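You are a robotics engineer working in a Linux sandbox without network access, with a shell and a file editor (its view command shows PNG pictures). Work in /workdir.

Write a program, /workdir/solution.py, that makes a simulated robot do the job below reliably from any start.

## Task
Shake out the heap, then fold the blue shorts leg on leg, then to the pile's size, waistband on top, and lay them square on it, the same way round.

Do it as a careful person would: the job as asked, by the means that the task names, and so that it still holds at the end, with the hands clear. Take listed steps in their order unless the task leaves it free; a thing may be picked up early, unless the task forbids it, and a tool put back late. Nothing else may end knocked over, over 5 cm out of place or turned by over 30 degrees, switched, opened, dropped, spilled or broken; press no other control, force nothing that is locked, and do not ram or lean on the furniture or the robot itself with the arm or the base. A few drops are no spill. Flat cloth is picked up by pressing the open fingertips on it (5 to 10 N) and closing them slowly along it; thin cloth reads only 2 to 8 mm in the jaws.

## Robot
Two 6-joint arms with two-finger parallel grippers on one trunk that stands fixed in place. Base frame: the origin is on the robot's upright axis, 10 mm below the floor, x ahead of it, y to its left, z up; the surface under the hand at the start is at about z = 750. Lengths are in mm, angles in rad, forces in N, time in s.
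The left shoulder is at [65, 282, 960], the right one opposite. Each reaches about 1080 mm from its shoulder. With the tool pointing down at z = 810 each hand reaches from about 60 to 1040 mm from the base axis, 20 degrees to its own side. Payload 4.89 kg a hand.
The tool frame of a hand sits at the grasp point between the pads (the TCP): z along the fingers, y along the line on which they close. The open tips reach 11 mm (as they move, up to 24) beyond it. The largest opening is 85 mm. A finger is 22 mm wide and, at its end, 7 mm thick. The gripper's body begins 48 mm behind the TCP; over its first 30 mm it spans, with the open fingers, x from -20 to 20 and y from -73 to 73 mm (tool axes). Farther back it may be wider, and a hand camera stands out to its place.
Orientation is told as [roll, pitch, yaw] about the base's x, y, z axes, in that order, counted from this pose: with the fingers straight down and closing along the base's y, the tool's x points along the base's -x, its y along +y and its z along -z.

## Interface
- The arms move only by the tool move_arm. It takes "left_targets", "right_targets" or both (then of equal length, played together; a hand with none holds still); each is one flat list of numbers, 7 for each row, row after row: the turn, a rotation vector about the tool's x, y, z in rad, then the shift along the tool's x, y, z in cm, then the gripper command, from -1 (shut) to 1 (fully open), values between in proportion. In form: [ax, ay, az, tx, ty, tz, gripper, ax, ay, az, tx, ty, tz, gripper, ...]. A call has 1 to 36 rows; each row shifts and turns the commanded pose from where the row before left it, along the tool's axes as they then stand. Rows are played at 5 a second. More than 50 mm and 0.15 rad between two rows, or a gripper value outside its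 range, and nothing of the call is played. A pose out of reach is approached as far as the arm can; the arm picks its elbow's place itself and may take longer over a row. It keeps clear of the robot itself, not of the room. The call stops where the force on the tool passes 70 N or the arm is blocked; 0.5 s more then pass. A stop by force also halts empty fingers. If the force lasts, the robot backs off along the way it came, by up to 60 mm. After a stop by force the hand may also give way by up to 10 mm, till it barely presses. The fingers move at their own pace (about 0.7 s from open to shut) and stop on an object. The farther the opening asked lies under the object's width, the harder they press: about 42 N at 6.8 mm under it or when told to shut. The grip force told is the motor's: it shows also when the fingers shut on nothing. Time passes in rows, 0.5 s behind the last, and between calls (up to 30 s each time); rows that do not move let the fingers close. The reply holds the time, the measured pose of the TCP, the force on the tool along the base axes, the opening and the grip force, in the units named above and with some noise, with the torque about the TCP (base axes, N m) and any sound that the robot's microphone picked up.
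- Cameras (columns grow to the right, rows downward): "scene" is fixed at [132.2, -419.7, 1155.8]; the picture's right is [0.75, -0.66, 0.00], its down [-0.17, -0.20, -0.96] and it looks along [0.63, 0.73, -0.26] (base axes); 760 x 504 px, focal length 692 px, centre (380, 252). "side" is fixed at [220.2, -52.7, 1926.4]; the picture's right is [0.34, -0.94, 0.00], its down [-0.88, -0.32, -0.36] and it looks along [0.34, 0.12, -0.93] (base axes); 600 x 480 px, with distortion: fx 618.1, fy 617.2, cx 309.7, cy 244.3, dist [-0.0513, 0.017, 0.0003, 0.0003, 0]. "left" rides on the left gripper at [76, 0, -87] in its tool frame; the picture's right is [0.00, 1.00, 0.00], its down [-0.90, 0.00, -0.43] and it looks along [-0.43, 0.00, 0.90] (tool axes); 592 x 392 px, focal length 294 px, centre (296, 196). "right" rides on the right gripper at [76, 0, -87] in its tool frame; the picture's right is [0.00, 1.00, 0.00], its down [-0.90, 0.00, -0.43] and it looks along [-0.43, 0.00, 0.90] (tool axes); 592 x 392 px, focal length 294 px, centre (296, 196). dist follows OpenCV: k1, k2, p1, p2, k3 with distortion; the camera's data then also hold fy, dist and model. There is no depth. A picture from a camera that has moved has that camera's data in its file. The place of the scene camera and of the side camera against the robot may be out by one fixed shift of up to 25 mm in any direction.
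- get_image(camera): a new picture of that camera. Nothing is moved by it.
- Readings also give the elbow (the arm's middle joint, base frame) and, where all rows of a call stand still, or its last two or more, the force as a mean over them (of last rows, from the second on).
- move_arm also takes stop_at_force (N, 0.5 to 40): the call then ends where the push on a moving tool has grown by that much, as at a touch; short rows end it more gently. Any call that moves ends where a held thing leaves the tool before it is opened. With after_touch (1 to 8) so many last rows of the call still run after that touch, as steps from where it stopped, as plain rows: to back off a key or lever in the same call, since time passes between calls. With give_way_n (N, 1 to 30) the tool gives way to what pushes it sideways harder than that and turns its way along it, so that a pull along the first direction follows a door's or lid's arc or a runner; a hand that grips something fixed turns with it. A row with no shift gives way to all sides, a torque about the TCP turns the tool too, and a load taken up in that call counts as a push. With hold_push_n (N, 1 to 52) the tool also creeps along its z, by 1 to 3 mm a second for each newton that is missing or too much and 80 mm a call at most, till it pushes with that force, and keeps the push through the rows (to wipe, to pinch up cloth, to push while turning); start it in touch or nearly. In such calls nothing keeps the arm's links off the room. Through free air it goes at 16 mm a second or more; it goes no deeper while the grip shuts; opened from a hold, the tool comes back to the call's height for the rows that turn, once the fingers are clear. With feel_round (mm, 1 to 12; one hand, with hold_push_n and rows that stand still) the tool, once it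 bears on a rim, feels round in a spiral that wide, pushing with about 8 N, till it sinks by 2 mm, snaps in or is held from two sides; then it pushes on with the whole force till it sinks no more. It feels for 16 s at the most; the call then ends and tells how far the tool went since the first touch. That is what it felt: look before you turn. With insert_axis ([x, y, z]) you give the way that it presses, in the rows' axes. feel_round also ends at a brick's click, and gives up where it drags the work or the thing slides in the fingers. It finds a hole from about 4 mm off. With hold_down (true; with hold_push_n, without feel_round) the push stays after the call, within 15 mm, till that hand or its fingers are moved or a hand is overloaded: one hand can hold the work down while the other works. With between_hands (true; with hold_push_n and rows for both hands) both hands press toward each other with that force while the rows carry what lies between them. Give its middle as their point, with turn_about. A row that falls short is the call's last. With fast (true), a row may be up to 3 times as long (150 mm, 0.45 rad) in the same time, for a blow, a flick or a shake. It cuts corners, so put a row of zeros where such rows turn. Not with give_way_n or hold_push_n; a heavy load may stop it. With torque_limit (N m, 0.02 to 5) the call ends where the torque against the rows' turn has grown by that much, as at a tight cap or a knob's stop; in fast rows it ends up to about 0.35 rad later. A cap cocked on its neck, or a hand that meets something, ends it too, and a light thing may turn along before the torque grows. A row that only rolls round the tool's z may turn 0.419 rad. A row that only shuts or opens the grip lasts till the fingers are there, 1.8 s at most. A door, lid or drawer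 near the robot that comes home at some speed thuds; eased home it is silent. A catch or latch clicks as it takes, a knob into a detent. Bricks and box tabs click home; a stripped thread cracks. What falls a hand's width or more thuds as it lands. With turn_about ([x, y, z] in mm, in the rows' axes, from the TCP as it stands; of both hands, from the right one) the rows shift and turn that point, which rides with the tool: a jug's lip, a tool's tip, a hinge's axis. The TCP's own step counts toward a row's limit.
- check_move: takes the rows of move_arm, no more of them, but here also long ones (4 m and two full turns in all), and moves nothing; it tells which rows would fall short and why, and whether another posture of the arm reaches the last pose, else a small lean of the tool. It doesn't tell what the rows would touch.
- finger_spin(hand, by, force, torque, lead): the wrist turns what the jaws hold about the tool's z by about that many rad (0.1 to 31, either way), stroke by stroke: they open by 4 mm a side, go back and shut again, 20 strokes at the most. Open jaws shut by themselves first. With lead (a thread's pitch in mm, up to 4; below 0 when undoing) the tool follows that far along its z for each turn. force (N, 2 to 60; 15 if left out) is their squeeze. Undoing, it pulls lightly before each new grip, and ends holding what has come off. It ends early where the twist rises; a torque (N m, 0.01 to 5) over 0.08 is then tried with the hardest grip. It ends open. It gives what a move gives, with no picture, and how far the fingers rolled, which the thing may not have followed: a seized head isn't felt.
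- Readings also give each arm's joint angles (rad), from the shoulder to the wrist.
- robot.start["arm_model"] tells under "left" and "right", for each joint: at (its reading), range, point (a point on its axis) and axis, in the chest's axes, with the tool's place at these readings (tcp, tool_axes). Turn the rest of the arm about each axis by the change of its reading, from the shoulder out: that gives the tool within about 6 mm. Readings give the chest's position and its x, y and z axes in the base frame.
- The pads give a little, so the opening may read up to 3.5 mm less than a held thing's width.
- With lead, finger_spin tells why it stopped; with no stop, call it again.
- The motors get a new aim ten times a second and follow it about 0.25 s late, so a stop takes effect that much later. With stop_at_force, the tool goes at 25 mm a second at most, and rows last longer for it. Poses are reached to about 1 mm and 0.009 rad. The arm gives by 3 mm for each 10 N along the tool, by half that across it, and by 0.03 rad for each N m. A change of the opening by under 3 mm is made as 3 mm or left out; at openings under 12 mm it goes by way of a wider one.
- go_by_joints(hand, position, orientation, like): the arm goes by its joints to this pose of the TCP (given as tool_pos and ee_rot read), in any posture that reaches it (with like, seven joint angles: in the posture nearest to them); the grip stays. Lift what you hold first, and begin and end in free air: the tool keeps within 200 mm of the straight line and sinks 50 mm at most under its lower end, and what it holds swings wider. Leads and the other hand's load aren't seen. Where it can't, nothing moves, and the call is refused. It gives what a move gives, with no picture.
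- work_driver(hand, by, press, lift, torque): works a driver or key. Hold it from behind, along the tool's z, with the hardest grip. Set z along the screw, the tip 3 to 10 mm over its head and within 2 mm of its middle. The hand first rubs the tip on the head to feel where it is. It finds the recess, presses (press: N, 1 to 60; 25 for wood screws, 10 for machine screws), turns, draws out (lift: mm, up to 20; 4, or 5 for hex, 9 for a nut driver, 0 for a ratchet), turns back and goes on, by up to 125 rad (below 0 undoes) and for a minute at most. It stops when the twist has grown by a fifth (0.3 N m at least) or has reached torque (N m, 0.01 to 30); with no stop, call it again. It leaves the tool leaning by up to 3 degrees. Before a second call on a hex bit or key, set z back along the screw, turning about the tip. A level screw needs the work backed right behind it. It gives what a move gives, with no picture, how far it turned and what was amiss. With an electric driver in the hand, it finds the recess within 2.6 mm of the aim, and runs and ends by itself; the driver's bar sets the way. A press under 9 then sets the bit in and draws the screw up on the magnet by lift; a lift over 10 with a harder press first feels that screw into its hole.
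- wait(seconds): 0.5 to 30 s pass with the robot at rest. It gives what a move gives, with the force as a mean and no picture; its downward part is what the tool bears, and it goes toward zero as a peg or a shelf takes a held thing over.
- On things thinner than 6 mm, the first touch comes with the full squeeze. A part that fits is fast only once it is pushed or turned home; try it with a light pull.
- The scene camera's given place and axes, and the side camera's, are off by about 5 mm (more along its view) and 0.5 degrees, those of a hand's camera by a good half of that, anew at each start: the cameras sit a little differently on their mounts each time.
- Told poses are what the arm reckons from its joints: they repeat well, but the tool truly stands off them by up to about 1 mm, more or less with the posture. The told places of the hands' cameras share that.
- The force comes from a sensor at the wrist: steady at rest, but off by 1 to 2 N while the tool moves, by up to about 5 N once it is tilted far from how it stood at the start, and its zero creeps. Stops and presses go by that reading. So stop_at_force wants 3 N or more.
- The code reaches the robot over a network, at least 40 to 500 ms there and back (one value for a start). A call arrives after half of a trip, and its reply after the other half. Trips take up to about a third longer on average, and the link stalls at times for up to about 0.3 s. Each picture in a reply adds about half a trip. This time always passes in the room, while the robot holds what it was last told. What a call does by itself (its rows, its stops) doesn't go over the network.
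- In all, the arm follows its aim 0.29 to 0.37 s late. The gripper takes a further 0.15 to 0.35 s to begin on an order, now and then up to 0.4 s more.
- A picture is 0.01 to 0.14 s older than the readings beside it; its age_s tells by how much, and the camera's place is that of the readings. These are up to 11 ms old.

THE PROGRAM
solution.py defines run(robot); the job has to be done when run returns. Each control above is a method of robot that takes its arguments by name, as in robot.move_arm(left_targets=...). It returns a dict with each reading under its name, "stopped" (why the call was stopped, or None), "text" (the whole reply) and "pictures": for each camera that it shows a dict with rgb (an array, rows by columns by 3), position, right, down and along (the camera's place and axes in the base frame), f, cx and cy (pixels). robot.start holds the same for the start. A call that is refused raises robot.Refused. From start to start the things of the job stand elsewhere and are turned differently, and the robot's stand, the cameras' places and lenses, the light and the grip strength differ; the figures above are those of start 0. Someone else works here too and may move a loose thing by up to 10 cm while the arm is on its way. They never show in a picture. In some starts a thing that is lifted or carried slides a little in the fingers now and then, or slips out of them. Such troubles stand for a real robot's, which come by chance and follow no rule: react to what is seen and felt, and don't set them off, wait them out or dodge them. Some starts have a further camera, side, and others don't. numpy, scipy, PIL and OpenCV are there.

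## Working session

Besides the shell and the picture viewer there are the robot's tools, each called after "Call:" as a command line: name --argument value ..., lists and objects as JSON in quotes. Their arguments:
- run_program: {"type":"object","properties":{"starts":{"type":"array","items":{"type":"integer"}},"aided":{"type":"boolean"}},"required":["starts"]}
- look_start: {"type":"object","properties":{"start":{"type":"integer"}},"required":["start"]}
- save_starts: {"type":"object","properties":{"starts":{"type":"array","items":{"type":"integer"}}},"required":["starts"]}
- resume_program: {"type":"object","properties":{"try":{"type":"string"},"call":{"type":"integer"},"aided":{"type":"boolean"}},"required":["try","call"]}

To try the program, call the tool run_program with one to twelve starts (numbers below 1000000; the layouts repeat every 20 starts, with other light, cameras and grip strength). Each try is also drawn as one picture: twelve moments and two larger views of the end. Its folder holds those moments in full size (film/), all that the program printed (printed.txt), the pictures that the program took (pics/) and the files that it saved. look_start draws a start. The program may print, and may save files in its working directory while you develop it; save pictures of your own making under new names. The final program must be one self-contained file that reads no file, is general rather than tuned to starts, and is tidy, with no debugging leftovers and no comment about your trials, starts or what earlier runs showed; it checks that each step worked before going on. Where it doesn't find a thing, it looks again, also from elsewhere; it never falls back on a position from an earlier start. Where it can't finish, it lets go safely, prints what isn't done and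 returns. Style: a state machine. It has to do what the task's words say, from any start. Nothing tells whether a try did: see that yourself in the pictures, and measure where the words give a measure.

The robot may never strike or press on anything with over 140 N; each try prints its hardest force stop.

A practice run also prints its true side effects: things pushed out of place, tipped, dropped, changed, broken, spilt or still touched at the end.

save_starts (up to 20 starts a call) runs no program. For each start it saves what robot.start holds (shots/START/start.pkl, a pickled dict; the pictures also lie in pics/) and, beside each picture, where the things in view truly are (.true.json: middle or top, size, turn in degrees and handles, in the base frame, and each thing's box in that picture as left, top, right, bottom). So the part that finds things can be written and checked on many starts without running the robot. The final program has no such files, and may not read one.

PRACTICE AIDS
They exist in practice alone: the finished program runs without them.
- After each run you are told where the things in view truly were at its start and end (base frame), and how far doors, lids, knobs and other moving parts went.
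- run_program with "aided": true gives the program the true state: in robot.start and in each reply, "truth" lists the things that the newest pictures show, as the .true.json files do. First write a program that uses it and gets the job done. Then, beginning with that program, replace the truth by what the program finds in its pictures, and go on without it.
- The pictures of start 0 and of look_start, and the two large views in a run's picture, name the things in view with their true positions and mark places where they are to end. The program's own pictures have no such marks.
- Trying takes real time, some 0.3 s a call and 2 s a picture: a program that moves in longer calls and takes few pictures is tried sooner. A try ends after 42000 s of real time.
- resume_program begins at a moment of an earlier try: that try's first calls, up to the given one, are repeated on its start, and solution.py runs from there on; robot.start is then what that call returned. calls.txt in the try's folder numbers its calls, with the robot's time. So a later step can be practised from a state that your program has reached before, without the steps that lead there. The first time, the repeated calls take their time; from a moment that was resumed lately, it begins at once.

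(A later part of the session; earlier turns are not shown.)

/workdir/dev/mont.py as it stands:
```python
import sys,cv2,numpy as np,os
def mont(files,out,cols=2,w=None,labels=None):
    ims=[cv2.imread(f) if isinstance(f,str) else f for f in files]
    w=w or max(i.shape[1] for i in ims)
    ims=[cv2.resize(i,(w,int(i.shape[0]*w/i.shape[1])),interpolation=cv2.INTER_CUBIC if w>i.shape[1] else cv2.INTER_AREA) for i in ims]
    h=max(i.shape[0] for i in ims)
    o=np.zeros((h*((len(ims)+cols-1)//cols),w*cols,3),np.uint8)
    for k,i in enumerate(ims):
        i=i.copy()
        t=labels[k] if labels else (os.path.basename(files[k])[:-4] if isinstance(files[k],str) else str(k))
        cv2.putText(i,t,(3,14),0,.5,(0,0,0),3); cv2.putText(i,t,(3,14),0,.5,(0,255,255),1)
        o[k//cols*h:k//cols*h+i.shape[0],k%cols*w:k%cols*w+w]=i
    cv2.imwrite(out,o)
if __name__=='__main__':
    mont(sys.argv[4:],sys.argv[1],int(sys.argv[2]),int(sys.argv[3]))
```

```bash
cd /workdir; cat dev/p/40_see.py dev/p/50_hands.py
```

```text
# ------------------------------------------------------------------- seeing

CELL = 2.0
GRID_ORIGIN = np.array([140.0, -760.0])
GRID = GRID_ORIGIN + CELL * np.stack(np.mgrid[:480, :750], -1)
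# What the open fingers hide from the hand's own camera: boxes in the tool's frame.
FINGER_BOXES = (((-16, 16), (37, 62), (-35, 15)), ((-22, 24), (28, 80), (-75, -26)),
                ((-22, 24), (0, 30), (-75, -50)))


def cell_of(xy):
    return np.clip((np.asarray(xy)[..., :2] - GRID_ORIGIN) / CELL, 0, np.array(GRID.shape[:2]) - 1)


def sample(field, xy):
    """The values of a map of the table at any places."""
    return ndimage.map_coordinates(np.asarray(field, np.float32),
                                   np.moveaxis(cell_of(xy), -1, 0), order=1)


def disc(radius):
    size = 2 * int(round(radius / CELL)) + 1
    return cv2.getStructuringElement(cv2.MORPH_ELLIPSE, (size, size))


def morph(mask, operation, radius):
    return cv2.morphologyEx(mask.astype(np.uint8), operation, disc(radius)) > 0


def largest(mask):
    labels, count = ndimage.label(mask)
    return labels == 1 + np.argmax(np.bincount(labels.ravel())[1:]) if count else mask


def signed_distance(mask):
    """How far each cell lies outside a region; negative inside."""
    inside, outside = (cv2.distanceTransform(m.astype(np.uint8), cv2.DIST_L2, 0) for m in (mask, ~mask))
    return CELL * np.where(mask, 0.5 - inside, outside - 0.5)


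def outline(mask):
    """A region's border as places CELL apart, anticlockwise."""
    contours, _ = cv2.findContours(mask.astype(np.uint8), cv2.RETR_EXTERNAL, cv2.CHAIN_APPROX_NONE)
    ring = GRID_ORIGIN + CELL * max(contours, key=len)[:, 0, ::-1]
    ring = ndimage.gaussian_filter1d(ring, 1.0, axis=0, mode="wrap")
    if cv2.contourArea(ring.astype(np.float32), True) < 0:
        ring = ring[::-1]
    return along_line(np.r_[ring, ring[:1]], CELL)


def along_line(points, spacing):
    at = np.r_[0, np.cumsum(distance(points[1:], points[:-1]))]
    return np.stack([np.interp(np.arange(0, at[-1], spacing), at, c) for c in points.T], -1)


class View:
    """A picture of a hand's camera, with the parts that the robot hides."""

    def __init__(self, picture, hand, poses):
        self.origin = np.array(picture["position"], float)
        self.axes = np.array([picture[k] for k in ("right", "down", "along")], float)
        self.f, self.centre = picture["f"], np.array([picture["cx"], picture["cy"]]) - 0.5
        self.rgb = np.asarray(picture["rgb"], np.float32)
        self.clear = np.ones(self.rgb.shape[:2], np.uint8)
        i = HANDS.index(hand)
        for box, side in itertools.product(FINGER_BOXES, (1, -1)):
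            corners = np.array(list(itertools.product(*box))) * (1, side, 1)
            pixels = self.project(poses[i, :3] + corners @ tool_axes(poses[i]).T)
            cv2.fillConvexPoly(self.clear, cv2.convexHull(pixels.astype(np.int32)), 0)
        for ball, radius in zip(arm_shape(OTHER[hand], poses[1 - i])[0], RADII):
            offset = ball - self.origin
            depth, away = offset @ self.axes[2], np.linalg.norm(offset)
            if depth > 0.45 * away:
                cv2.circle(self.clear, self.project(ball).astype(int).tolist(),
                           int(self.f * (radius + 15) * away / depth ** 2), 0, -1)

    def project(self, points):
        local = (points - self.origin) @ self.axes.T
        return self.centre + self.f * local[..., :2] / np.maximum(local[..., 2:], 1.0)

    def plan(self, z, image=None):
        """The picture, or another of its size, laid on the level z of the table's map."""
        pixels = self.project(np.dstack([GRID, np.full(GRID.shape[:2], z)])).astype(np.float32)
        return cv2.remap(self.rgb if image is None else image.astype(np.float32),
                         np.clip(pixels, -9, 9999), None, cv2.INTER_LINEAR)

    def shows(self, z):
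        return self.plan(z, self.clear) > 0.99

    def tint(self, blur=0.7):
        """Log ratios red over green and green over blue."""
        return -np.diff(np.log(cv2.GaussianBlur(self.rgb, (0, 0), blur) + 4), axis=-1)

    def blue(self):
        """Where the picture shows the blue cloth, judged against its own bluest parts."""
        blueness = -self.tint().sum(-1)
        seen = blueness[self.clear > 0]
        cloth = np.median(seen[seen > np.percentile(seen, 99.5) - 0.22])
        return blueness > (cloth - 0.24 if cloth > 0.25 else 0.4)


def find_room(views, z):
    """Place the alcove by the front edge and the left end of the wooden top."""
    slopes, count = 0, 0
    for view in views:
        warmth = view.plan(z, view.rgb[..., 0] - view.rgb[..., 2])
        shown = morph(view.shows(z), cv2.MORPH_ERODE, 8)
        slopes = slopes + shown * np.array([ndimage.gaussian_filter(warmth, 2, order=order)
                                            for order in ((1, 0), (0, 1))])
        count = count + shown
    rise, fall = np.clip(slopes / np.maximum(count, 1) * [[[1]], [[-1]]], 0, 4)
    fronts, ends = np.arange(160, 400, 2.0), np.arange(420, 735, 2.0)
    best = None
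    for yaw in np.arange(-0.3, 0.3, 0.004):
        ahead, left = heading(yaw), left_of(heading(yaw))
        front = sample(rise, fronts[:, None, None] * ahead + np.arange(-400, 450, 15)[:, None] * left)
        end = sample(fall, ends[:, None, None] * left + np.arange(290, 1000, 12)[:, None] * ahead)
        front, end = front.mean(1), end.mean(1)
        if best is None or front.max() + end.max() > best[0] + best[1]:
            best = front.max(), end.max(), fronts[front.argmax()] * ahead + ends[end.argmax()] * left, yaw
    if min(best[:2]) < 0.8:
        raise Trouble("the table's edges are not to be seen")
    return Room(best[2], best[3], z)


def cloth_region(views, z):
    """Where every view that shows a place shows blue cloth there."""
    shown = np.array([view.shows(z) for view in views])
    blue = np.array([view.plan(z, view.blue()) > 0.5 for view in views])
    region = (blue | ~shown).all(0) & shown.any(0)
    return largest(morph(morph(region, cv2.MORPH_CLOSE, 2), cv2.MORPH_OPEN, 4))


def tips(ring, arm=45):
    """The corners of an outline, sharpest first: (place, direction outward, angle)."""
    k = int(arm / CELL)
    before, after = unit(np.roll(ring, k, 0) - ring), unit(np.roll(ring, -k, 0) - ring)
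    angle = (bearing(before) - bearing(after)) % (2 * np.pi)
    peaks = np.flatnonzero((angle == ndimage.minimum_filter1d(angle, 2 * k, mode="wrap")) & (angle < 2.7))
    return [(ring[i], -unit(before[i] + after[i]), angle[i]) for i in peaks[np.argsort(angle[peaks])]]


# ----------------------------------------------------------- handling cloth

LOOKOUT = np.array([[420, 170, 1380, 0, 0, 0.05], [420, -170, 1380, 0, 0, 0.05]], float)
PARKED = np.array([[330, 260, 1200, 0, 0, 0], [330, -280, 1200, 0, 0, 0]], float)
PRESS = 7.0
HOVER = 120.0


class Pinch:
    """Where to pinch: the middle between the fingers, the line they close on, how wide."""

    def __init__(self, xy, across, width, floor=0.0):
        self.xy, self.across, self.width, self.floor = np.asarray(xy, float), unit(across), width, floor


class Handler(Arms):
    """Looks at the table, and pinches, carries and lets go of cloth."""

    def views(self, hands=HANDS):
        poses = np.array([self.measured(hand) for hand in HANDS])
        return [View(self.robot.get_image(camera=hand)["pictures"][hand], hand, poses) for hand in hands]

    def look(self, poses=LOOKOUT):
        if np.abs((poses - self.pose) * PER_UNIT).max() > 5 or self.grip.min() < OPEN - 2:
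            self.travel(ease(self.room, poses[None], True)[0][0], (OPEN, OPEN))
        return self.views()

    def touch(self, i, xy):
        """The height of the bare table at a place, by touch."""
        goal = self.pose.copy()
        goal[i] = [*xy, self.room.z + 45, 0, 0, 0]
        self.travel(goal, (OPEN, OPEN))
        low = goal.copy()
        low[i, 2] -= 70
        if not self.play(glide([goal, low], 4), stop_at_force=4):
            raise Trouble("the table was not felt")
        self.play(self.still(2), hands=[i])
        z = self.measured(HANDS[i])[2] - tip_reach(OPEN)
        self.play(glide([self.pose, goal], 40))
        return z

    def stances(self, pinches):
        """Ways to set the hands, a pinch or None each, on the cloth: (effort, poses), best first."""
        found = []
        hands = [i for i in (0, 1) if pinches[i]]
        for flips in itertools.product((0, np.pi), repeat=len(hands)):
            poses, free = PARKED.copy(), np.ones((2, 6), bool)
            for i, flip in zip(hands, flips):
                pinch = pinches[i]
                swing = bearing(pinch.xy - arm_base(HANDS[i])[:2])
                yaw = swing + wrap(bearing(pinch.across) - np.pi / 2 + flip - swing)
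                poses[i] = [*pinch.xy, self.room.z + pinch.floor + 25, yaw, 0, 0]
                free[i, :5] = False
            poses, worst = ease(self.room, poses[None], free)
            poses = poses[0]
            lean = np.abs(poses[hands, 5]).max()
            if worst < TOLERATED and lean < 0.75:
                found.append((worst / 10 + 2 * lean + 0.15 * (poses[hands, 3] ** 2).sum(), poses))
        return sorted(found, key=lambda way: way[0])

    def pinch(self, pinches, stance, hover=HOVER):
        """Press the fingertips on the cloth and close them along it."""
        hands = [i for i in (0, 1) if pinches[i]]
        widths = np.array([pinch.width if pinch else OPEN for pinch in pinches], float)
        low, high = stance.copy(), stance.copy()
        for i in hands:
            lean = abs(stance[i, 5])
            tip = np.r_[pinches[i].xy, self.room.z + pinches[i].floor + 10 + 11 * np.sin(lean)]
            low[i, :3] = tip - tip_reach(widths[i]) * tool_axes(stance[i])[:, 2]
            high[i, :3] = low[i, :3] + hover * UP
        free = np.ones((2, 6), bool)
        free[hands] = LEANS
        high = ease(self.room, high[None], free)[0][0]
        self.travel(high, widths)
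        low[[i for i in (0, 1) if i not in hands]] = self.pose[[i for i in (0, 1) if i not in hands]]
        near = low + (self.pose - low) * 20 / hover
        self.play(np.r_[glide([self.pose, near], 45), glide([near, low], 20)], hands=hands)
        shares = np.array([1, 1, 1, 0.7, 0.4, 0])
        grips = np.tile(widths, (len(shares), 1))
        grips[:, hands] *= shares[:, None]
        self.play(self.still(len(shares)), grips, hands, hold_push_n=PRESS)
        return self.holds(hands)

    def holds(self, hands):
        return all(self.opening(i) > 1.2 for i in hands)

    def carry(self, keys, hands, step=48, turn=0.14, **options):
        """Take held cloth through key poses; the hands lean and the idle arm gives way as needed."""
        path = np.concatenate([self.pose[None], glide([self.pose, *keys], step, turn)])
        free = np.ones(path.shape, bool)
        free[:, hands] = LEANS
        free[0] = False
        path, worst = ease(self.room, path, free)
        if worst > TOLERATED + 8:
            raise Trouble("there is no room to carry the shorts")
        return self.play(path[1:], **options)

    def shake(self, hands, stroke=90, times=2):
        drop = np.zeros((2, 6))
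        drop[hands, 2] = -stroke
        return self.play(self.pose + np.array([1, 1, 0, 0] * times)[:, None, None] * drop, fast=True)

    def let_go(self, hands, width=45.0, away=(0.0, 0.0)):
        grips, clear = self.grip.copy(), self.pose.copy()
        grips[hands] = width
        self.play(self.still(1), grips)
        clear[hands, :3] += [*away, 80]
        self.carry([clear], hands)
```

```bash
cd /workdir; cat dev/hook.py dev/e1.py dev/looks.py dev/lib.py dev/fake.py
```

```text
# ---- development hooks
import time, pickle, os, traceback
_LOG=open('log.txt','a'); _T0=time.time(); _S={'truth':None,'n':0,'calls':0,'all':{}}
def log(*a):
    print(*a,file=_LOG); _LOG.flush()
np.set_printoptions(precision=2,suppress=True,linewidth=200)
class Spy:
    def __init__(s,robot): s._r=robot; s.start=robot.start; s.Refused=robot.Refused; s._t(robot.start)
    def _t(s,rep):
        for t in rep.get('truth') or []:
            if t['name']=='blue shorts': _S['truth']=t
    def move_arm(s,**k):
        rep=s._r.move_arm(**k); s._t(rep); _S['calls']+=1
        n=max(len(v) for a,v in k.items() if 'targets' in a)//7
        t=_S['truth']
        log('#%d t%.1f w%d n%d %s %s'%(_S['calls'],rep['time'],time.time()-_T0,n,{a:v for a,v in k.items() if 'targets' not in a} or '',('STOP '+rep['stopped'][:110]) if rep['stopped'] else ''),
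            *['| %s %s F%s o%.1f'%(h[0],np.round(rep[h+'_tool_pos']).astype(int).tolist(),rep[h+'_contact_force'],rep[h+'_opening']) for h in HANDS if h+'_targets' in k],
            *[l[:120] for l in rep['text'].split('\n') if not l.startswith(('time','left_','right_','chest','left joints','right joints','stopped'))])
        if t: log('      T',np.array(t['own_corners']+[t['neck']]).astype(int).tolist(),t['lies_open'],t['top_z'])
        return rep
    def get_image(s,**k):
        rep=s._r.get_image(**k); s._t(rep); _S['calls']+=1; return rep
    def __getattr__(s,n):
        _S['calls']+=1
        return getattr(s._r,n)
_views=Handler.views
def _spy_views(self,hands=HANDS):
    V=_views(self,hands); _S['n']+=1
    pickle.dump(dict(views=[dict(position=v.origin,right=v.axes[0],down=v.axes[1],along=v.axes[2],f=v.f,cx=v.centre[0]+.5,cy=v.centre[1]+.5,png=cv2.imencode('.png',v.rgb.astype(np.uint8))[1]) for v in V],hands=hands,
        poses=np.array([self.measured(h) for h in HANDS]),room=self.room and (self.room.corner,self.room.yaw,self.room.z),truth=_S['truth'],call=_S['calls']),open('look%02d.pkl'%_S['n'],'wb'))
    log('LOOK',_S['n'],'call',_S['calls'])
    return V
Handler.views=_spy_views
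def guarded(fn):
    def run(robot):
        try: fn(Spy(robot))
        except Exception:
            log(traceback.format_exc()); print(traceback.format_exc()[-250:])
    return run
def survey(H):
    back=H.pose.copy(); back[:,0]=450; back[:,1]=[170,-170]; back[:,2]+=20
    H.play(glide([H.pose,back,LOOKOUT],70),(OPEN,OPEN))
    V=H.views(); H.room=find_room(V,745)
    z=H.touch(1,H.room.xy(130,880)); H.room=find_room(V,z); log('ROOM',H.room.corner,H.room.yaw,z)
def tip_pinch(t,var,line=None):
    p,o,a=t
    if var==0: return Pinch(p-22*o,left_of(o),65)
    return Pinch(p-20*o,o,60)
def single(H,pinch,i=1):
    R=H.room; P=[None,None]; P[i]=pinch
    st=H.stances(P)
    if not st:
        i=1-i; P=P[::-1]; st=H.stances(P)
    log('SINGLE',i,pinch.xy,st[0])
    ok=H.pinch(P,st[0][1],140)
    if not ok: H.let_go([i]); return False
    def key(xy,h):
        k=H.pose.copy(); k[i]=[*xy,R.z+h,0.4*(2*i-1),0,0]; return k
    up=H.pose.copy(); up[i,2]+=120
    A,B=(R.xy(70,850),R.xy(660,540)) if i else (R.xy(70,640),R.xy(700,560))
    u,v=R.uv(H.pose[i])
    H.carry([up,key(R.xy(min(u,300),R.uv(A)[1]*.5+v*.5),330),key(A,730)],[i],70,0.22)
    H.shake([i])
    H.carry([key(A+(B-A)*.45,300),key(B,45)],[i])
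    H.let_go([i]); return True
def double(H,pa,pb,maxd=700,height=540,end=560):
    R=H.room
    ways=sorted([(e+(-0.004*(P[0].xy[1]-P[1].xy[1])),s,P) for P in ([pa,pb],[pb,pa]) for e,s in H.stances(P)],key=lambda w:w[0])
    e,s,P=ways[0]; log('DOUBLE',e,s.tolist())
    if not H.pinch(P,s,90): H.let_go([0,1]); return False
    d=distance(*H.pose); turn=wrap(R.yaw+np.pi/2-bearing(H.pose[0]-H.pose[1])); yaws=H.pose[:,3]+turn
    yaws=np.clip(yaws,[-2.9,-2.0],[2.0,2.9])
    def key(u,h,d,v=740):
        return np.array([[*R.xy(u,v-d/2),R.z+h,yaws[0],0,0],[*R.xy(u,v+d/2),R.z+h,yaws[1],0,0]])
    up=H.pose.copy(); up[:,2]+=100
    top=key(120,height,d,700); mid=(up+top)/2; c=mid[:,:2].mean(0); mid[:,:2]=c+unit(mid[:,:2]-c)*d/2; mid[:,2]=R.z+280
    H.carry([up,mid,top],[0,1],65,0.2)
    if maxd>d+5:
        st=H.carry([key(120,height,maxd,700)],[0,1],8,stop_at_force=4)
        d=distance(*H.pose)-(8 if st else 0); H.carry([key(120,height,d,700)],[0,1])
    log('SPAN',d)
    H.shake([0,1])
    H.robot.get_image(camera='scene')
    H.carry([key(40,height-60,d,720),key(280,230,d,740),key(end,40,d,740)],[0,1])
    H.let_go([0,1]); return True
def far_pair(T):
    return max(itertools.combinations(T,2),key=lambda p:distance(p[0][0],p[1][0]))
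@guarded
def run(robot):
    H=Handler(robot); var=int(robot.start['left_tool_pos'][0])%2; log('VAR',var)
    survey(H); R=H.room
    for k in range(2):
        m=cloth_region(H.look(),R.z+3); ring=outline(m); T=tips(ring)
        t=max(T,key=lambda t:distance(t[0],ring.mean(0))) if k==0 else min(T,key=lambda t:R.uv(t[0])@[.88,-.47])
        single(H,tip_pinch(t,var))
    m=cloth_region(H.look(),R.z+3); a,b=far_pair(tips(outline(m)))
    double(H,tip_pinch(a,var),tip_pinch(b,var),end=430)
    m=cloth_region(H.look(),R.z+3)
    t=_S['truth']; C=np.array(t['own_corners'])[:,:2]; N=np.array(t['neck'])[:2]
    T=tips(outline(m)); P=[]
    for w in C[2:]:
        al=unit(N-w); inw=left_of(al); inw*=np.sign(inw@(np.array(t['centre'][:2])-w))
        P.append(Pinch(w+18*al+18*inw,inw,55))
    double(H,*P,maxd=345)
    H.look()
"""looks.py OUT COLS WIDTH files...: top views of saved looks with truth marks"""
from lib import *
def read_look(f):
    d=pickle.load(open(f,'rb'))
    for v in d['views']: v['rgb']=cv2.imdecode(v['png'],1)
    d['V']=[View(v,h,d['poses']) for v,h in zip(d['views'],d['hands'])]
    d['R']=Room(*d['room']) if d['room'] else None
    return d
def top(d,marks=True,z=None):
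    z=z or (d['R'].z if d['R'] else 745)+4; V=d['V']
    V=sorted(V,key=lambda v:-cv2.Laplacian(cv2.GaussianBlur(v.rgb,(0,0),.7),-1).std())
    im=V[0].plan(z)
    if len(V)>1: im=np.where(V[0].shows(z)[...,None],im,V[1].plan(z))
    im=up(255*(np.clip(im,0,255)/255)**.8)
    t=d['truth']
    if t and marks:
        for p,c in zip(t['own_corners']+[t['neck']],[(0,255,0)]*2+[(0,0,255)]*2+[(255,0,255)]): cv2.circle(im,px(p),4,c,1)
    return im
def crop(im): return im[40:450,160:660]
if __name__=='__main__':
    fs=sys.argv[4:]
    mont([crop(top(read_look(f))) for f in fs],sys.argv[1],int(sys.argv[2]),int(sys.argv[3]),[f.split('start')[1].replace('look','')[:-4] for f in fs])
import glob,json,sys,pickle,time
sys.path.insert(0,'/workdir/dev')
from vis import load
from mont import mont
for f in sorted(glob.glob('/workdir/dev/p/*.py')): exec(compile(open(f).read(),f,'exec'))
np.set_printoptions(precision=2,suppress=True,linewidth=170)
def pose_from_cam(c):
    A=np.array([[0,1,0],[-.9028,0,-.43],[-.43,0,.9028]])
    R=np.array([c['right'],c['down'],c['along']]).T@A
    p=c['position']-R@np.array([76.4,0,-86.6]); T=Rotation.from_matrix(R@TOOL_DOWN); yaw=wrap(2*np.arctan2(*T.as_quat()[2:]))
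    return np.r_[p,yaw,(Rotation.from_rotvec(-yaw*UP)*T).as_rotvec()[:2]]
def up(im): return np.ascontiguousarray(np.clip(im,0,255).astype(np.uint8)[::-1,::-1,::-1])
def px(xy): c=cell_of(xy); return (int(round(GRID.shape[1]-1-c[1])),int(round(GRID.shape[0]-1-c[0])))
"""kinematic stand-in for the robot: replays stored survey pictures, to catch code errors"""
import sys,glob,pickle,os,json,numpy as np
sys.path.insert(0,'/workdir/dev')
from vis import load
from scipy.spatial.transform import Rotation as Rt
R0=np.diag([-1.,1,-1])
class Fake:
    class Refused(Exception): pass
    def __init__(s,st,pics=None):
        s.start=pickle.load(open(f'/workdir/shots/{st%20}/start.pkl','rb')); s.st=st; s.t=0; s.pics=pics
        s.start['truth']=json.load(open(f'/workdir/shots/{st%20}/pics/000_side.true.json'))['things']
        s.p={h:np.array(s.start[h+'_tool_pos']) for h in('left','right')}; s.R={h:R0.copy() for h in s.p}; s.o={h:85 for h in s.p}
    def move_arm(s,**k):
        r=dict(stopped=None,text=''); n=0
        for h in s.p:
            rows=np.array(k.get(h+'_targets',[])).reshape(-1,7); n=max(n,len(rows)); assert len(rows)<=36
            m=3 if k.get('fast') else 1
            assert not(k.get('fast') and 'hold_push_n' in k)
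            for w in rows:
                assert np.linalg.norm(w[:3])<=.15*m and np.linalg.norm(w[3:6])<=5*m and abs(w[6])<=1,w
                s.p[h]=s.p[h]+s.R[h]@w[3:6]*10; s.R[h]=s.R[h]@Rt.from_rotvec(w[:3]).as_matrix(); s.o[h]=max(4,(w[6]+1)*42.5)
                if 'stop_at_force' in k and s.p[h][2]<756: r['stopped']='the force on the tool changed'; break
            b=np.array([60,420 if h=='left' else -420]); a=np.arctan2(*(s.p[h][:2]-b)[::-1])
            r.update({h+'_tool_pos':s.p[h].tolist(),h+'_ee_rot':Rt.from_matrix(s.R[h]@R0).as_euler('xyz').tolist(),h+'_contact_force':[0,0,0],h+'_mean force':[0,0,0],h+'_opening':s.o[h],h+'_finger_force':0,h+'_joint angles':[-a if h=='left' else a]})
        s.t+=n*.2+.8; r['time']=s.t
        return r
    def get_image(s,camera):
        if s.pics: return dict(pictures={camera:s.pics(s,camera)})
        f=sorted(glob.glob(f'/workdir/runs/003_start{s.st}/pics/*{camera}.png')); return dict(pictures={camera:load(f[min(1,len(f)-1)])})
if __name__=='__main__':
    os.makedirs('/tmp/fk',exist_ok=True); os.chdir('/tmp/fk'); os.system('rm -f /tmp/fk/*')
    for st in sys.argv[1:]:
        G={}; exec(compile(open('/workdir/solution.py').read(),'/workdir/solution.py','exec'),G); f=Fake(int(st)); G['run'](f); print(st,'t',round(f.t))
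```

```bash
cd /workdir; python3 dev/looks.py v/a.jpg 5 400 runs/004_start2[2345]/look0[2-6].pkl runs/004_start28/look0[2-6].pkl; grep -h VAR runs/004_start*/log.txt; cat runs/004_start28/log.txt | cut -c1-220
```

```text
VAR 1
VAR 0
VAR 0
VAR 0
VAR 1
VAR 0
VAR 0
VAR 0
VAR 0
#1 t2.8 w1 n10 {'fast': True}  | l [419, 170, 1379] F[-0.5, -0.2, -0.6] o85.1 | r [419, -170, 1379] F[0.5, 0.1, -0.4] o85.1
      T [[598, 28, 740], [614, -88, 740], [723, -91, 744], [736, 58, 742], [674, -52, 741]] 0.18 861.0
LOOK 1 call 3
#4 t6.6 w5 n10 {'fast': True}  | r [412, -300, 790] F[0.6, 0.0, 0.4] o85.1
      T [[598, 28, 740], [614, -88, 740], [723, -91, 744], [736, 58, 742], [674, -52, 741]] 0.18 861.0
#5 t9.9 w7 n19 {'stop_at_force': 4} STOP stopped in row 13 (right hand): the force on the tool changed by as much as was asked; the commanded pose now  | r [413, -300, 750] F[1.1, -0.2, 1.5] o85.1
      T [[598, 28, 740], [614, -88, 740], [723, -91, 744], [736, 58, 742], [674, -52, 741]] 0.18 861.0
#6 t11.1 w7 n2   | r [413, -300, 750] F[1.1, -0.5, 1.5] o85.1
      T [[598, 28, 740], [614, -88, 740], [723, -91, 744], [736, 58, 742], [674, -52, 741]] 0.18 861.0
#7 t12.6 w8 n3   | r [413, -300, 790] F[0.6, 0.3, -0.1] o85.1
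      T [[598, 28, 740], [614, -88, 740], [723, -91, 744], [736, 58, 742], [674, -52, 741]] 0.18 861.0
ROOM [206.92 572.37] 0.08000000000000035 739.2
#8 t15.8 w11 n10 {'fast': True}  | r [419, -170, 1380] F[0.5, -0.5, 0.1] o85.1
      T [[598, 28, 740], [614, -88, 740], [723, -91, 744], [736, 58, 742], [674, -52, 741]] 0.18 861.0
LOOK 2 call 10
SINGLE 1 [667.5  100.85] (np.float64(0.1664507950515371), array([[ 330.  ,  260.  , 1200.  ,    0.  ,    0.  ,    0.  ],
       [ 667.5 ,  100.85,  764.2 ,    1.05,    0.  ,    0.  ]]))
#11 t19.3 w13 n9 {'fast': True}  | l [330, 260, 1199] F[0.3, -0.1, 0.6] o85.1 | r [667, 102, 906] F[0.4, 0.3, 0.1] o65.1
      T [[598, 28, 740], [614, -88, 740], [723, -91, 744], [736, 58, 742], [674, -52, 741]] 0.18 861.0
#12 t21.6 w33 n7   | r [667, 102, 770] F[-0.3, 0.5, 5.7] o65.5
      T [[598, 28, 740], [616, -90, 741], [723, -91, 745], [736, 59, 742], [674, -52, 741]] 0.18 822.0
#13 t27.1 w130 n6 {'hold_push_n': 7.0}  | r [668, 102, 779] F[-0.9, 2.6, 11.2] o12.9
      T [[598, 28, 740], [633, -95, 741], [735, -78, 745], [729, 64, 752], [682, -48, 741]] 0.17 829.0
#14 t30.8 w186 n14 {'fast': True}  | r [340, -266, 1468] F[-0.1, 0.2, -2.6] o9.2
      T [[261, -243, 1105], [263, -354, 1278], [315, -335, 1295], [336, -307, 1204], [309, -319, 1303]] 0.11 1511.0
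#15 t33.5 w216 n8 {'fast': True}  | r [342, -266, 1468] F[0.4, 0.2, -2.5] o9.2
      T [[266, -249, 1103], [265, -358, 1279], [316, -338, 1296], [339, -313, 1205], [312, -322, 1304]] 0.11 1511.0
#16 t38.9 w270 n22   | r [907, 86, 784] F[-2.0, -1.2, 0.9] o9.2
      T [[572, -76, 762], [766, -104, 746], [797, -66, 748], [767, -70, 742], [781, -13, 743]] 0.26 819.0
#17 t40.6 w287 n1   | r [907, 85, 783] F[-0.7, -1.2, 0.9] o45.1
      T [[571, -76, 762], [766, -105, 744], [796, -66, 747], [767, -70, 741], [780, -13, 742]] 0.26 814.0
#18 t42.1 w297 n3   | r [908, 86, 863] F[-1.2, -0.7, -0.1] o45.1
      T [[571, -76, 762], [766, -105, 744], [796, -66, 747], [767, -70, 741], [780, -13, 743]] 0.26 812.0
#19 t45.4 w299 n12 {'fast': True}  | l [420, 170, 1380] F[0.1, -0.5, 0.1] o85.1 | r [417, -168, 1378] F[0.5, -0.5, 0.1] o85.1
      T [[571, -76, 762], [766, -105, 744], [796, -66, 747], [767, -70, 741], [780, -13, 743]] 0.26 812.0
LOOK 3 call 21
SINGLE 1 [590.3  -62.08] (np.float64(0.0626138618571319), array([[ 330.  ,  260.  , 1200.  ,    0.  ,    0.  ,    0.  ],
       [ 590.3 ,  -62.08,  764.2 ,    0.65,    0.  ,    0.  ]]))
#22 t48.6 w302 n8 {'fast': True}  | l [330, 260, 1199] F[-0.3, 0.0, 0.3] o85.1 | r [589, -62, 905] F[0.1, 0.3, 0.2] o65.1
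      T [[571, -76, 762], [766, -105, 744], [796, -66, 747], [767, -70, 741], [780, -13, 743]] 0.26 812.0
#23 t50.9 w310 n7   | r [590, -63, 764] F[-0.3, 0.0, 0.7] o65.1
      T [[564, -73, 757], [766, -105, 744], [796, -66, 747], [767, -70, 741], [780, -13, 743]] 0.27 812.0
#24 t55.6 w354 n6 {'hold_push_n': 7.0}  | r [590, -62, 766] F[0.5, 0.6, 6.9] o3.7
      T [[572, -84, 759], [766, -105, 744], [796, -66, 747], [767, -70, 741], [780, -13, 742]] 0.25 812.0
#25 t59.0 w388 n13 {'fast': True}  | r [344, -268, 1469] F[0.3, 0.0, -2.9] o3.3
      T [[322, -285, 1463], [357, -328, 791], [395, -211, 807], [276, -361, 1014], [304, -230, 923]] 0.09 1467.0
#26 t61.7 w417 n8 {'fast': True}  | r [345, -268, 1469] F[0.7, -0.1, -2.7] o3.3
      T [[322, -286, 1463], [387, -310, 788], [367, -190, 807], [294, -351, 1009], [294, -268, 924]] 0.1 1467.0
#27 t67.4 w475 n22   | r [907, 86, 783] F[-1.7, -1.4, 0.8] o3.3
      T [[886, 73, 766], [458, -311, 754], [415, -196, 741], [511, -10, 762], [516, -175, 765]] 0.45 788.0
#28 t69.1 w489 n1   | r [908, 86, 783] F[-0.9, -0.6, 0.0] o45.1
      T [[941, 86, 790], [457, -311, 754], [415, -196, 741], [510, -11, 760], [516, -175, 765]] 0.46 790.0
#29 t70.6 w497 n3   | r [908, 85, 863] F[-0.3, -1.2, 0.0] o45.1
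      T [[943, 95, 790], [457, -311, 754], [415, -196, 741], [510, -11, 760], [516, -175, 765]] 0.46 791.0
#30 t74.0 w499 n12 {'fast': True}  | l [419, 170, 1379] F[-0.6, -0.3, -0.2] o85.1 | r [420, -169, 1379] F[0.9, 0.2, 0.6] o85.1
      T [[943, 95, 790], [457, -311, 754], [415, -196, 741], [510, -11, 760], [516, -175, 765]] 0.46 791.0
LOOK 4 call 32
DOUBLE -0.8692451772566093 [[939.193444585508, 85.80597832651745, 764.2, 0.264398611587997, 0.0, -0.27925195909301864], [484.1586338012754, -296.48226103333917, 764.2, 0.6226146550567873, 0.0, 0.0]]
#33 t78.0 w503 n11 {'fast': True}  | l [936, 83, 861] F[0.7, 0.2, -1.4] o65.1 | r [484, -297, 855] F[0.1, 0.9, 0.6] o65.1
      T [[943, 95, 790], [457, -311, 754], [415, -196, 741], [510, -11, 760], [516, -175, 765]] 0.46 791.0
#34 t80.1 w510 n6   | l [936, 83, 770] F[0.0, 0.5, -1.5] o65.1 | r [484, -298, 766] F[0.2, -0.3, 1.3] o65.1
      T [[943, 95, 790], [455, -309, 754], [415, -196, 741], [510, -11, 760], [516, -175, 765]] 0.46 791.0
#35 t89.2 w596 n6 {'hold_push_n': 7.0}  | l [940, 85, 766] F[-0.5, 3.0, 5.8] o3.3 | r [484, -298, 766] F[-1.1, 0.4, 8.6] o8.5
      T [[948, 84, 792], [464, -317, 757], [415, -195, 741], [510, -11, 761], [516, -175, 764]] 0.44 797.0
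#36 t92.9 w629 n14 {'fast': True}  | l [360, 182, 1277] F[0.3, -1.2, -2.1] o3.0 | r [410, -411, 1279] F[0.5, 1.0, -1.0] o2.2
      T [[366, 193, 1301], [403, -435, 1271], [391, -242, 818], [334, 73, 841], [362, -94, 837]] 0.15 1309.0
#37 t95.7 w652 n8 {'stop_at_force': 4} STOP stopped in row 7 (right hand): the force on the tool changed by as much as was asked; the commanded pose now l | l [357, 219, 1276] F[0.2, -3.4, -2.1] o3.0 | r [414, -449, 1280
      T [[363, 230, 1301], [406, -473, 1275], [419, -224, 875], [380, 15, 878], [356, -141, 906]] 0.18 1308.0
#38 t97.2 w665 n3   | l [356, 215, 1279] F[0.4, -3.0, -2.0] o3.0 | r [408, -446, 1279] F[0.0, 3.3, -0.7] o2.2
      T [[362, 225, 1303], [401, -469, 1272], [401, -227, 863], [364, 28, 870], [341, -134, 894]] 0.18 1311.0
SPAN 664.4430468448611
#39 t99.7 w687 n8 {'fast': True}  | l [356, 215, 1279] F[0.1, -2.7, -2.1] o3.0 | r [409, -446, 1278] F[0.5, 3.9, -0.3] o2.2
      T [[362, 225, 1303], [401, -470, 1271], [412, -224, 862], [361, 26, 869], [339, -138, 894]] 0.18 1310.0
#41 t104.1 w722 n16   | l [668, 200, 780] F[0.5, -2.7, -0.4] o3.0 | r [719, -466, 778] F[0.6, 3.0, 0.9] o2.2
      T [[674, 210, 804], [711, -490, 779], [397, -225, 755], [362, -19, 747], [397, -152, 744]] 0.59 811.0
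#42 t105.8 w734 n1   | l [668, 201, 779] F[0.2, -0.1, -0.2] o45.1 | r [720, -467, 778] F[1.2, 1.3, 1.1] o44.8
      T [[685, 225, 757], [757, -455, 767], [396, -223, 753], [362, -19, 747], [397, -151, 741]] 0.58 788.0
#43 t107.3 w737 n3   | l [668, 200, 859] F[-0.5, -0.7, -0.3] o45.1 | r [720, -466, 858] F[1.1, 1.1, -0.5] o44.8
      T [[685, 225, 757], [757, -455, 767], [396, -223, 753], [362, -19, 747], [397, -151, 741]] 0.58 788.0
#44 t110.4 w739 n10 {'fast': True}  | l [421, 170, 1380] F[0.4, -0.2, -0.6] o85.1 | r [420, -168, 1376] F[0.6, 0.2, -0.2] o84.7
      T [[685, 225, 757], [757, -455, 767], [396, -223, 753], [362, -19, 747], [397, -151, 741]] 0.58 788.0
LOOK 5 call 46
DOUBLE -0.0722227252672476 [[384.0120860439686, -31.78546315128716, 764.2, -1.3116090284426076, 0.0, 0.0], [414.24824003085564, -205.25171175081164, 764.2, 1.5569083308639295, 0.0, 0.0]]
#47 t113.9 w742 n9 {'fast': True}  | l [384, -32, 858] F[0.3, -0.5, -0.1] o55.1 | r [412, -210, 855] F[0.8, -0.5, 1.3] o54.8
      T [[685, 225, 757], [757, -455, 767], [396, -223, 753], [362, -19, 747], [397, -151, 741]] 0.58 788.0
#48 t116.0 w751 n6   | l [384, -32, 768] F[0.6, -0.2, 0.1] o55.1 | r [414, -210, 767] F[-0.2, -0.8, 5.2] o55.1
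      T [[685, 225, 757], [757, -455, 767], [393, -215, 749], [362, -18, 746], [397, -151, 741]] 0.58 789.0
#49 t120.1 w787 n6 {'hold_push_n': 7.0}  | l [385, -32, 766] F[0.8, -0.5, 8.9] o8.9 | r [414, -210, 770] F[1.3, -0.4, 7.5] o7.0
      T [[688, 224, 756], [757, -455, 767], [411, -217, 751], [379, -21, 751], [386, -147, 740]] 0.58 788.0
#50 t122.8 w812 n9 {'fast': True}  | l [376, -23, 1278] F[-0.3, -0.5, -1.7] o5.2 | r [392, -206, 1278] F[-0.5, 0.5, -0.7] o4.4
      T [[380, -9, 798], [334, -237, 827], [391, -212, 1259], [372, -11, 1263], [330, -111, 1177]] 0.15 1280.0
#51 t127.1 w846 n12 {'stop_at_force': 4} STOP stopped in row 12 (left hand): the force on the tool changed by as much as was asked; the commanded pose now l | l [371, 54, 1278] F[0.3, -2.9, -2.1] o5.2 | r [399, -282, 127
      T [[404, 86, 797], [378, -401, 831], [397, -289, 1259], [368, 67, 1262], [362, -99, 1262]] 0.11 1280.0
#52 t128.3 w857 n2   | l [369, 48, 1278] F[0.2, -1.3, -2.1] o5.2 | r [396, -280, 1280] F[0.4, 0.9, -1.2] o4.4
      T [[404, 74, 798], [339, -387, 833], [394, -286, 1260], [367, 61, 1262], [356, -101, 1250]] 0.12 1280.0
SPAN 330.4539499695638
#53 t130.8 w876 n8 {'fast': True}  | l [369, 48, 1278] F[0.0, -1.0, -1.9] o5.2 | r [396, -280, 1279] F[0.3, 0.8, -0.6] o4.4
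      T [[412, 68, 801], [333, -386, 833], [394, -286, 1260], [367, 61, 1262], [355, -101, 1249]] 0.12 1280.0
#55 t135.6 w918 n18   | l [811, 41, 779] F[-1.1, -0.7, 0.4] o5.2 | r [836, -287, 779] F[-0.7, 1.0, 1.1] o4.4
      T [[429, 104, 741], [433, -457, 741], [834, -293, 760], [808, 54, 762], [805, -108, 779]] 0.83 783.0
#56 t137.3 w931 n1   | l [811, 41, 778] F[-0.9, -0.4, -0.4] o45.1 | r [836, -287, 778] F[0.0, -0.1, 1.2] o44.4
      T [[429, 104, 741], [434, -457, 741], [816, -288, 765], [818, 44, 772], [873, -105, 750]] 0.88 783.0
#57 t138.8 w942 n3   | l [811, 41, 858] F[0.3, -0.3, -0.4] o45.1 | r [836, -287, 858] F[0.7, 0.4, 0.2] o44.4
      T [[429, 104, 741], [434, -457, 741], [858, -291, 767], [836, 53, 757], [875, -105, 746]] 0.9 783.0
#58 t142.0 w945 n11 {'fast': True}  | l [420, 169, 1378] F[0.5, -0.5, -0.5] o85.1 | r [420, -170, 1379] F[0.1, -0.2, 0.1] o84.7
      T [[429, 104, 741], [434, -457, 741], [858, -291, 767], [836, 53, 757], [875, -105, 746]] 0.9 783.0
LOOK 6 call 60
```

View /workdir/v/a.jpg

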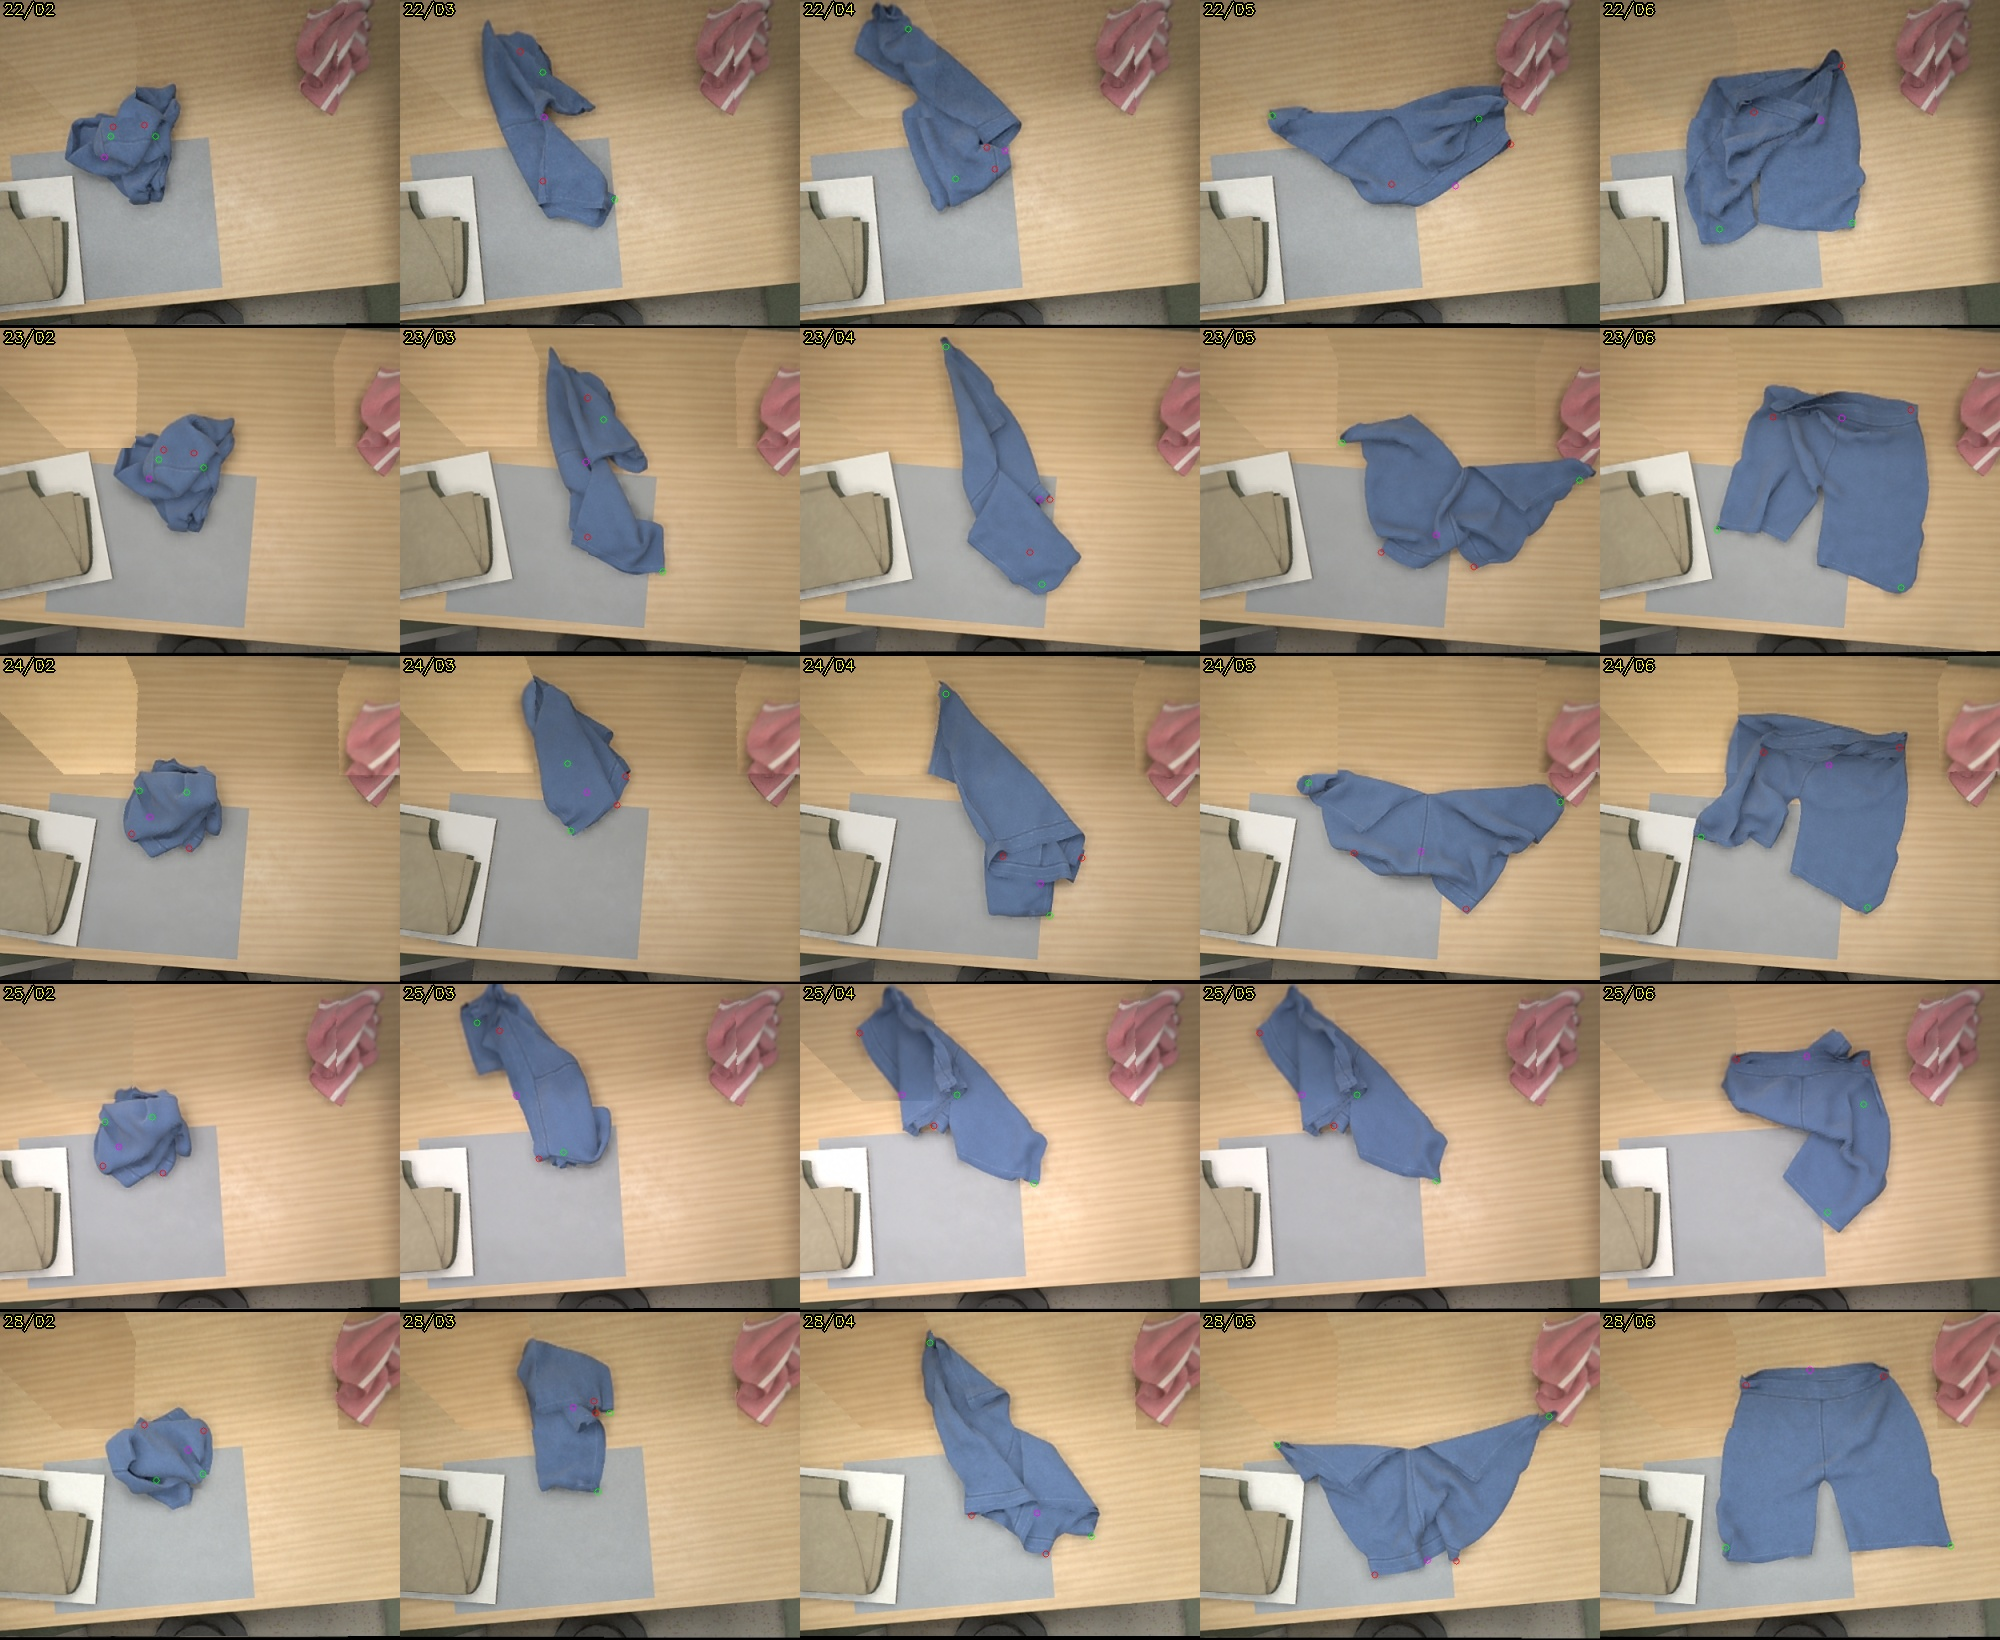

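```bash
cd /workdir; ls runs/004_start28/pics runs/004_start28/film; python3 dev/mont.py v/b.jpg 3 660 $(ls runs/004_start28/pics/*.png | tail -6); python3 dev/looks.py v/a.jpg 3 400 runs/004_start2[017]/look0[2-4].pkl
```

```text
runs/004_start28/film:
00_0s.png
01_13s.png
02_27s.png
03_39s.png
04_51s.png
05_67s.png
06_80s.png
07_96s.png
08_106s.png
09_120s.png
10_131s.png
11_143s.png

runs/004_start28/pics:
000_left.json
000_left.png
000_right.json
000_right.png
000_scene.json
000_scene.png
000_side.json
000_side.png
002_left.json
002_left.png
003_right.json
003_right.png
011_left.json
011_left.png
012_right.json
012_right.png
027_left.json
027_left.png
028_right.json
028_right.png
042_left.json
042_left.png
043_right.json
043_right.png
054_scene.json
054_scene.png
060_left.json
060_left.png
061_right.json
061_right.png
072_scene.json
072_scene.png
078_left.json
078_left.png
079_right.json
079_right.png
```

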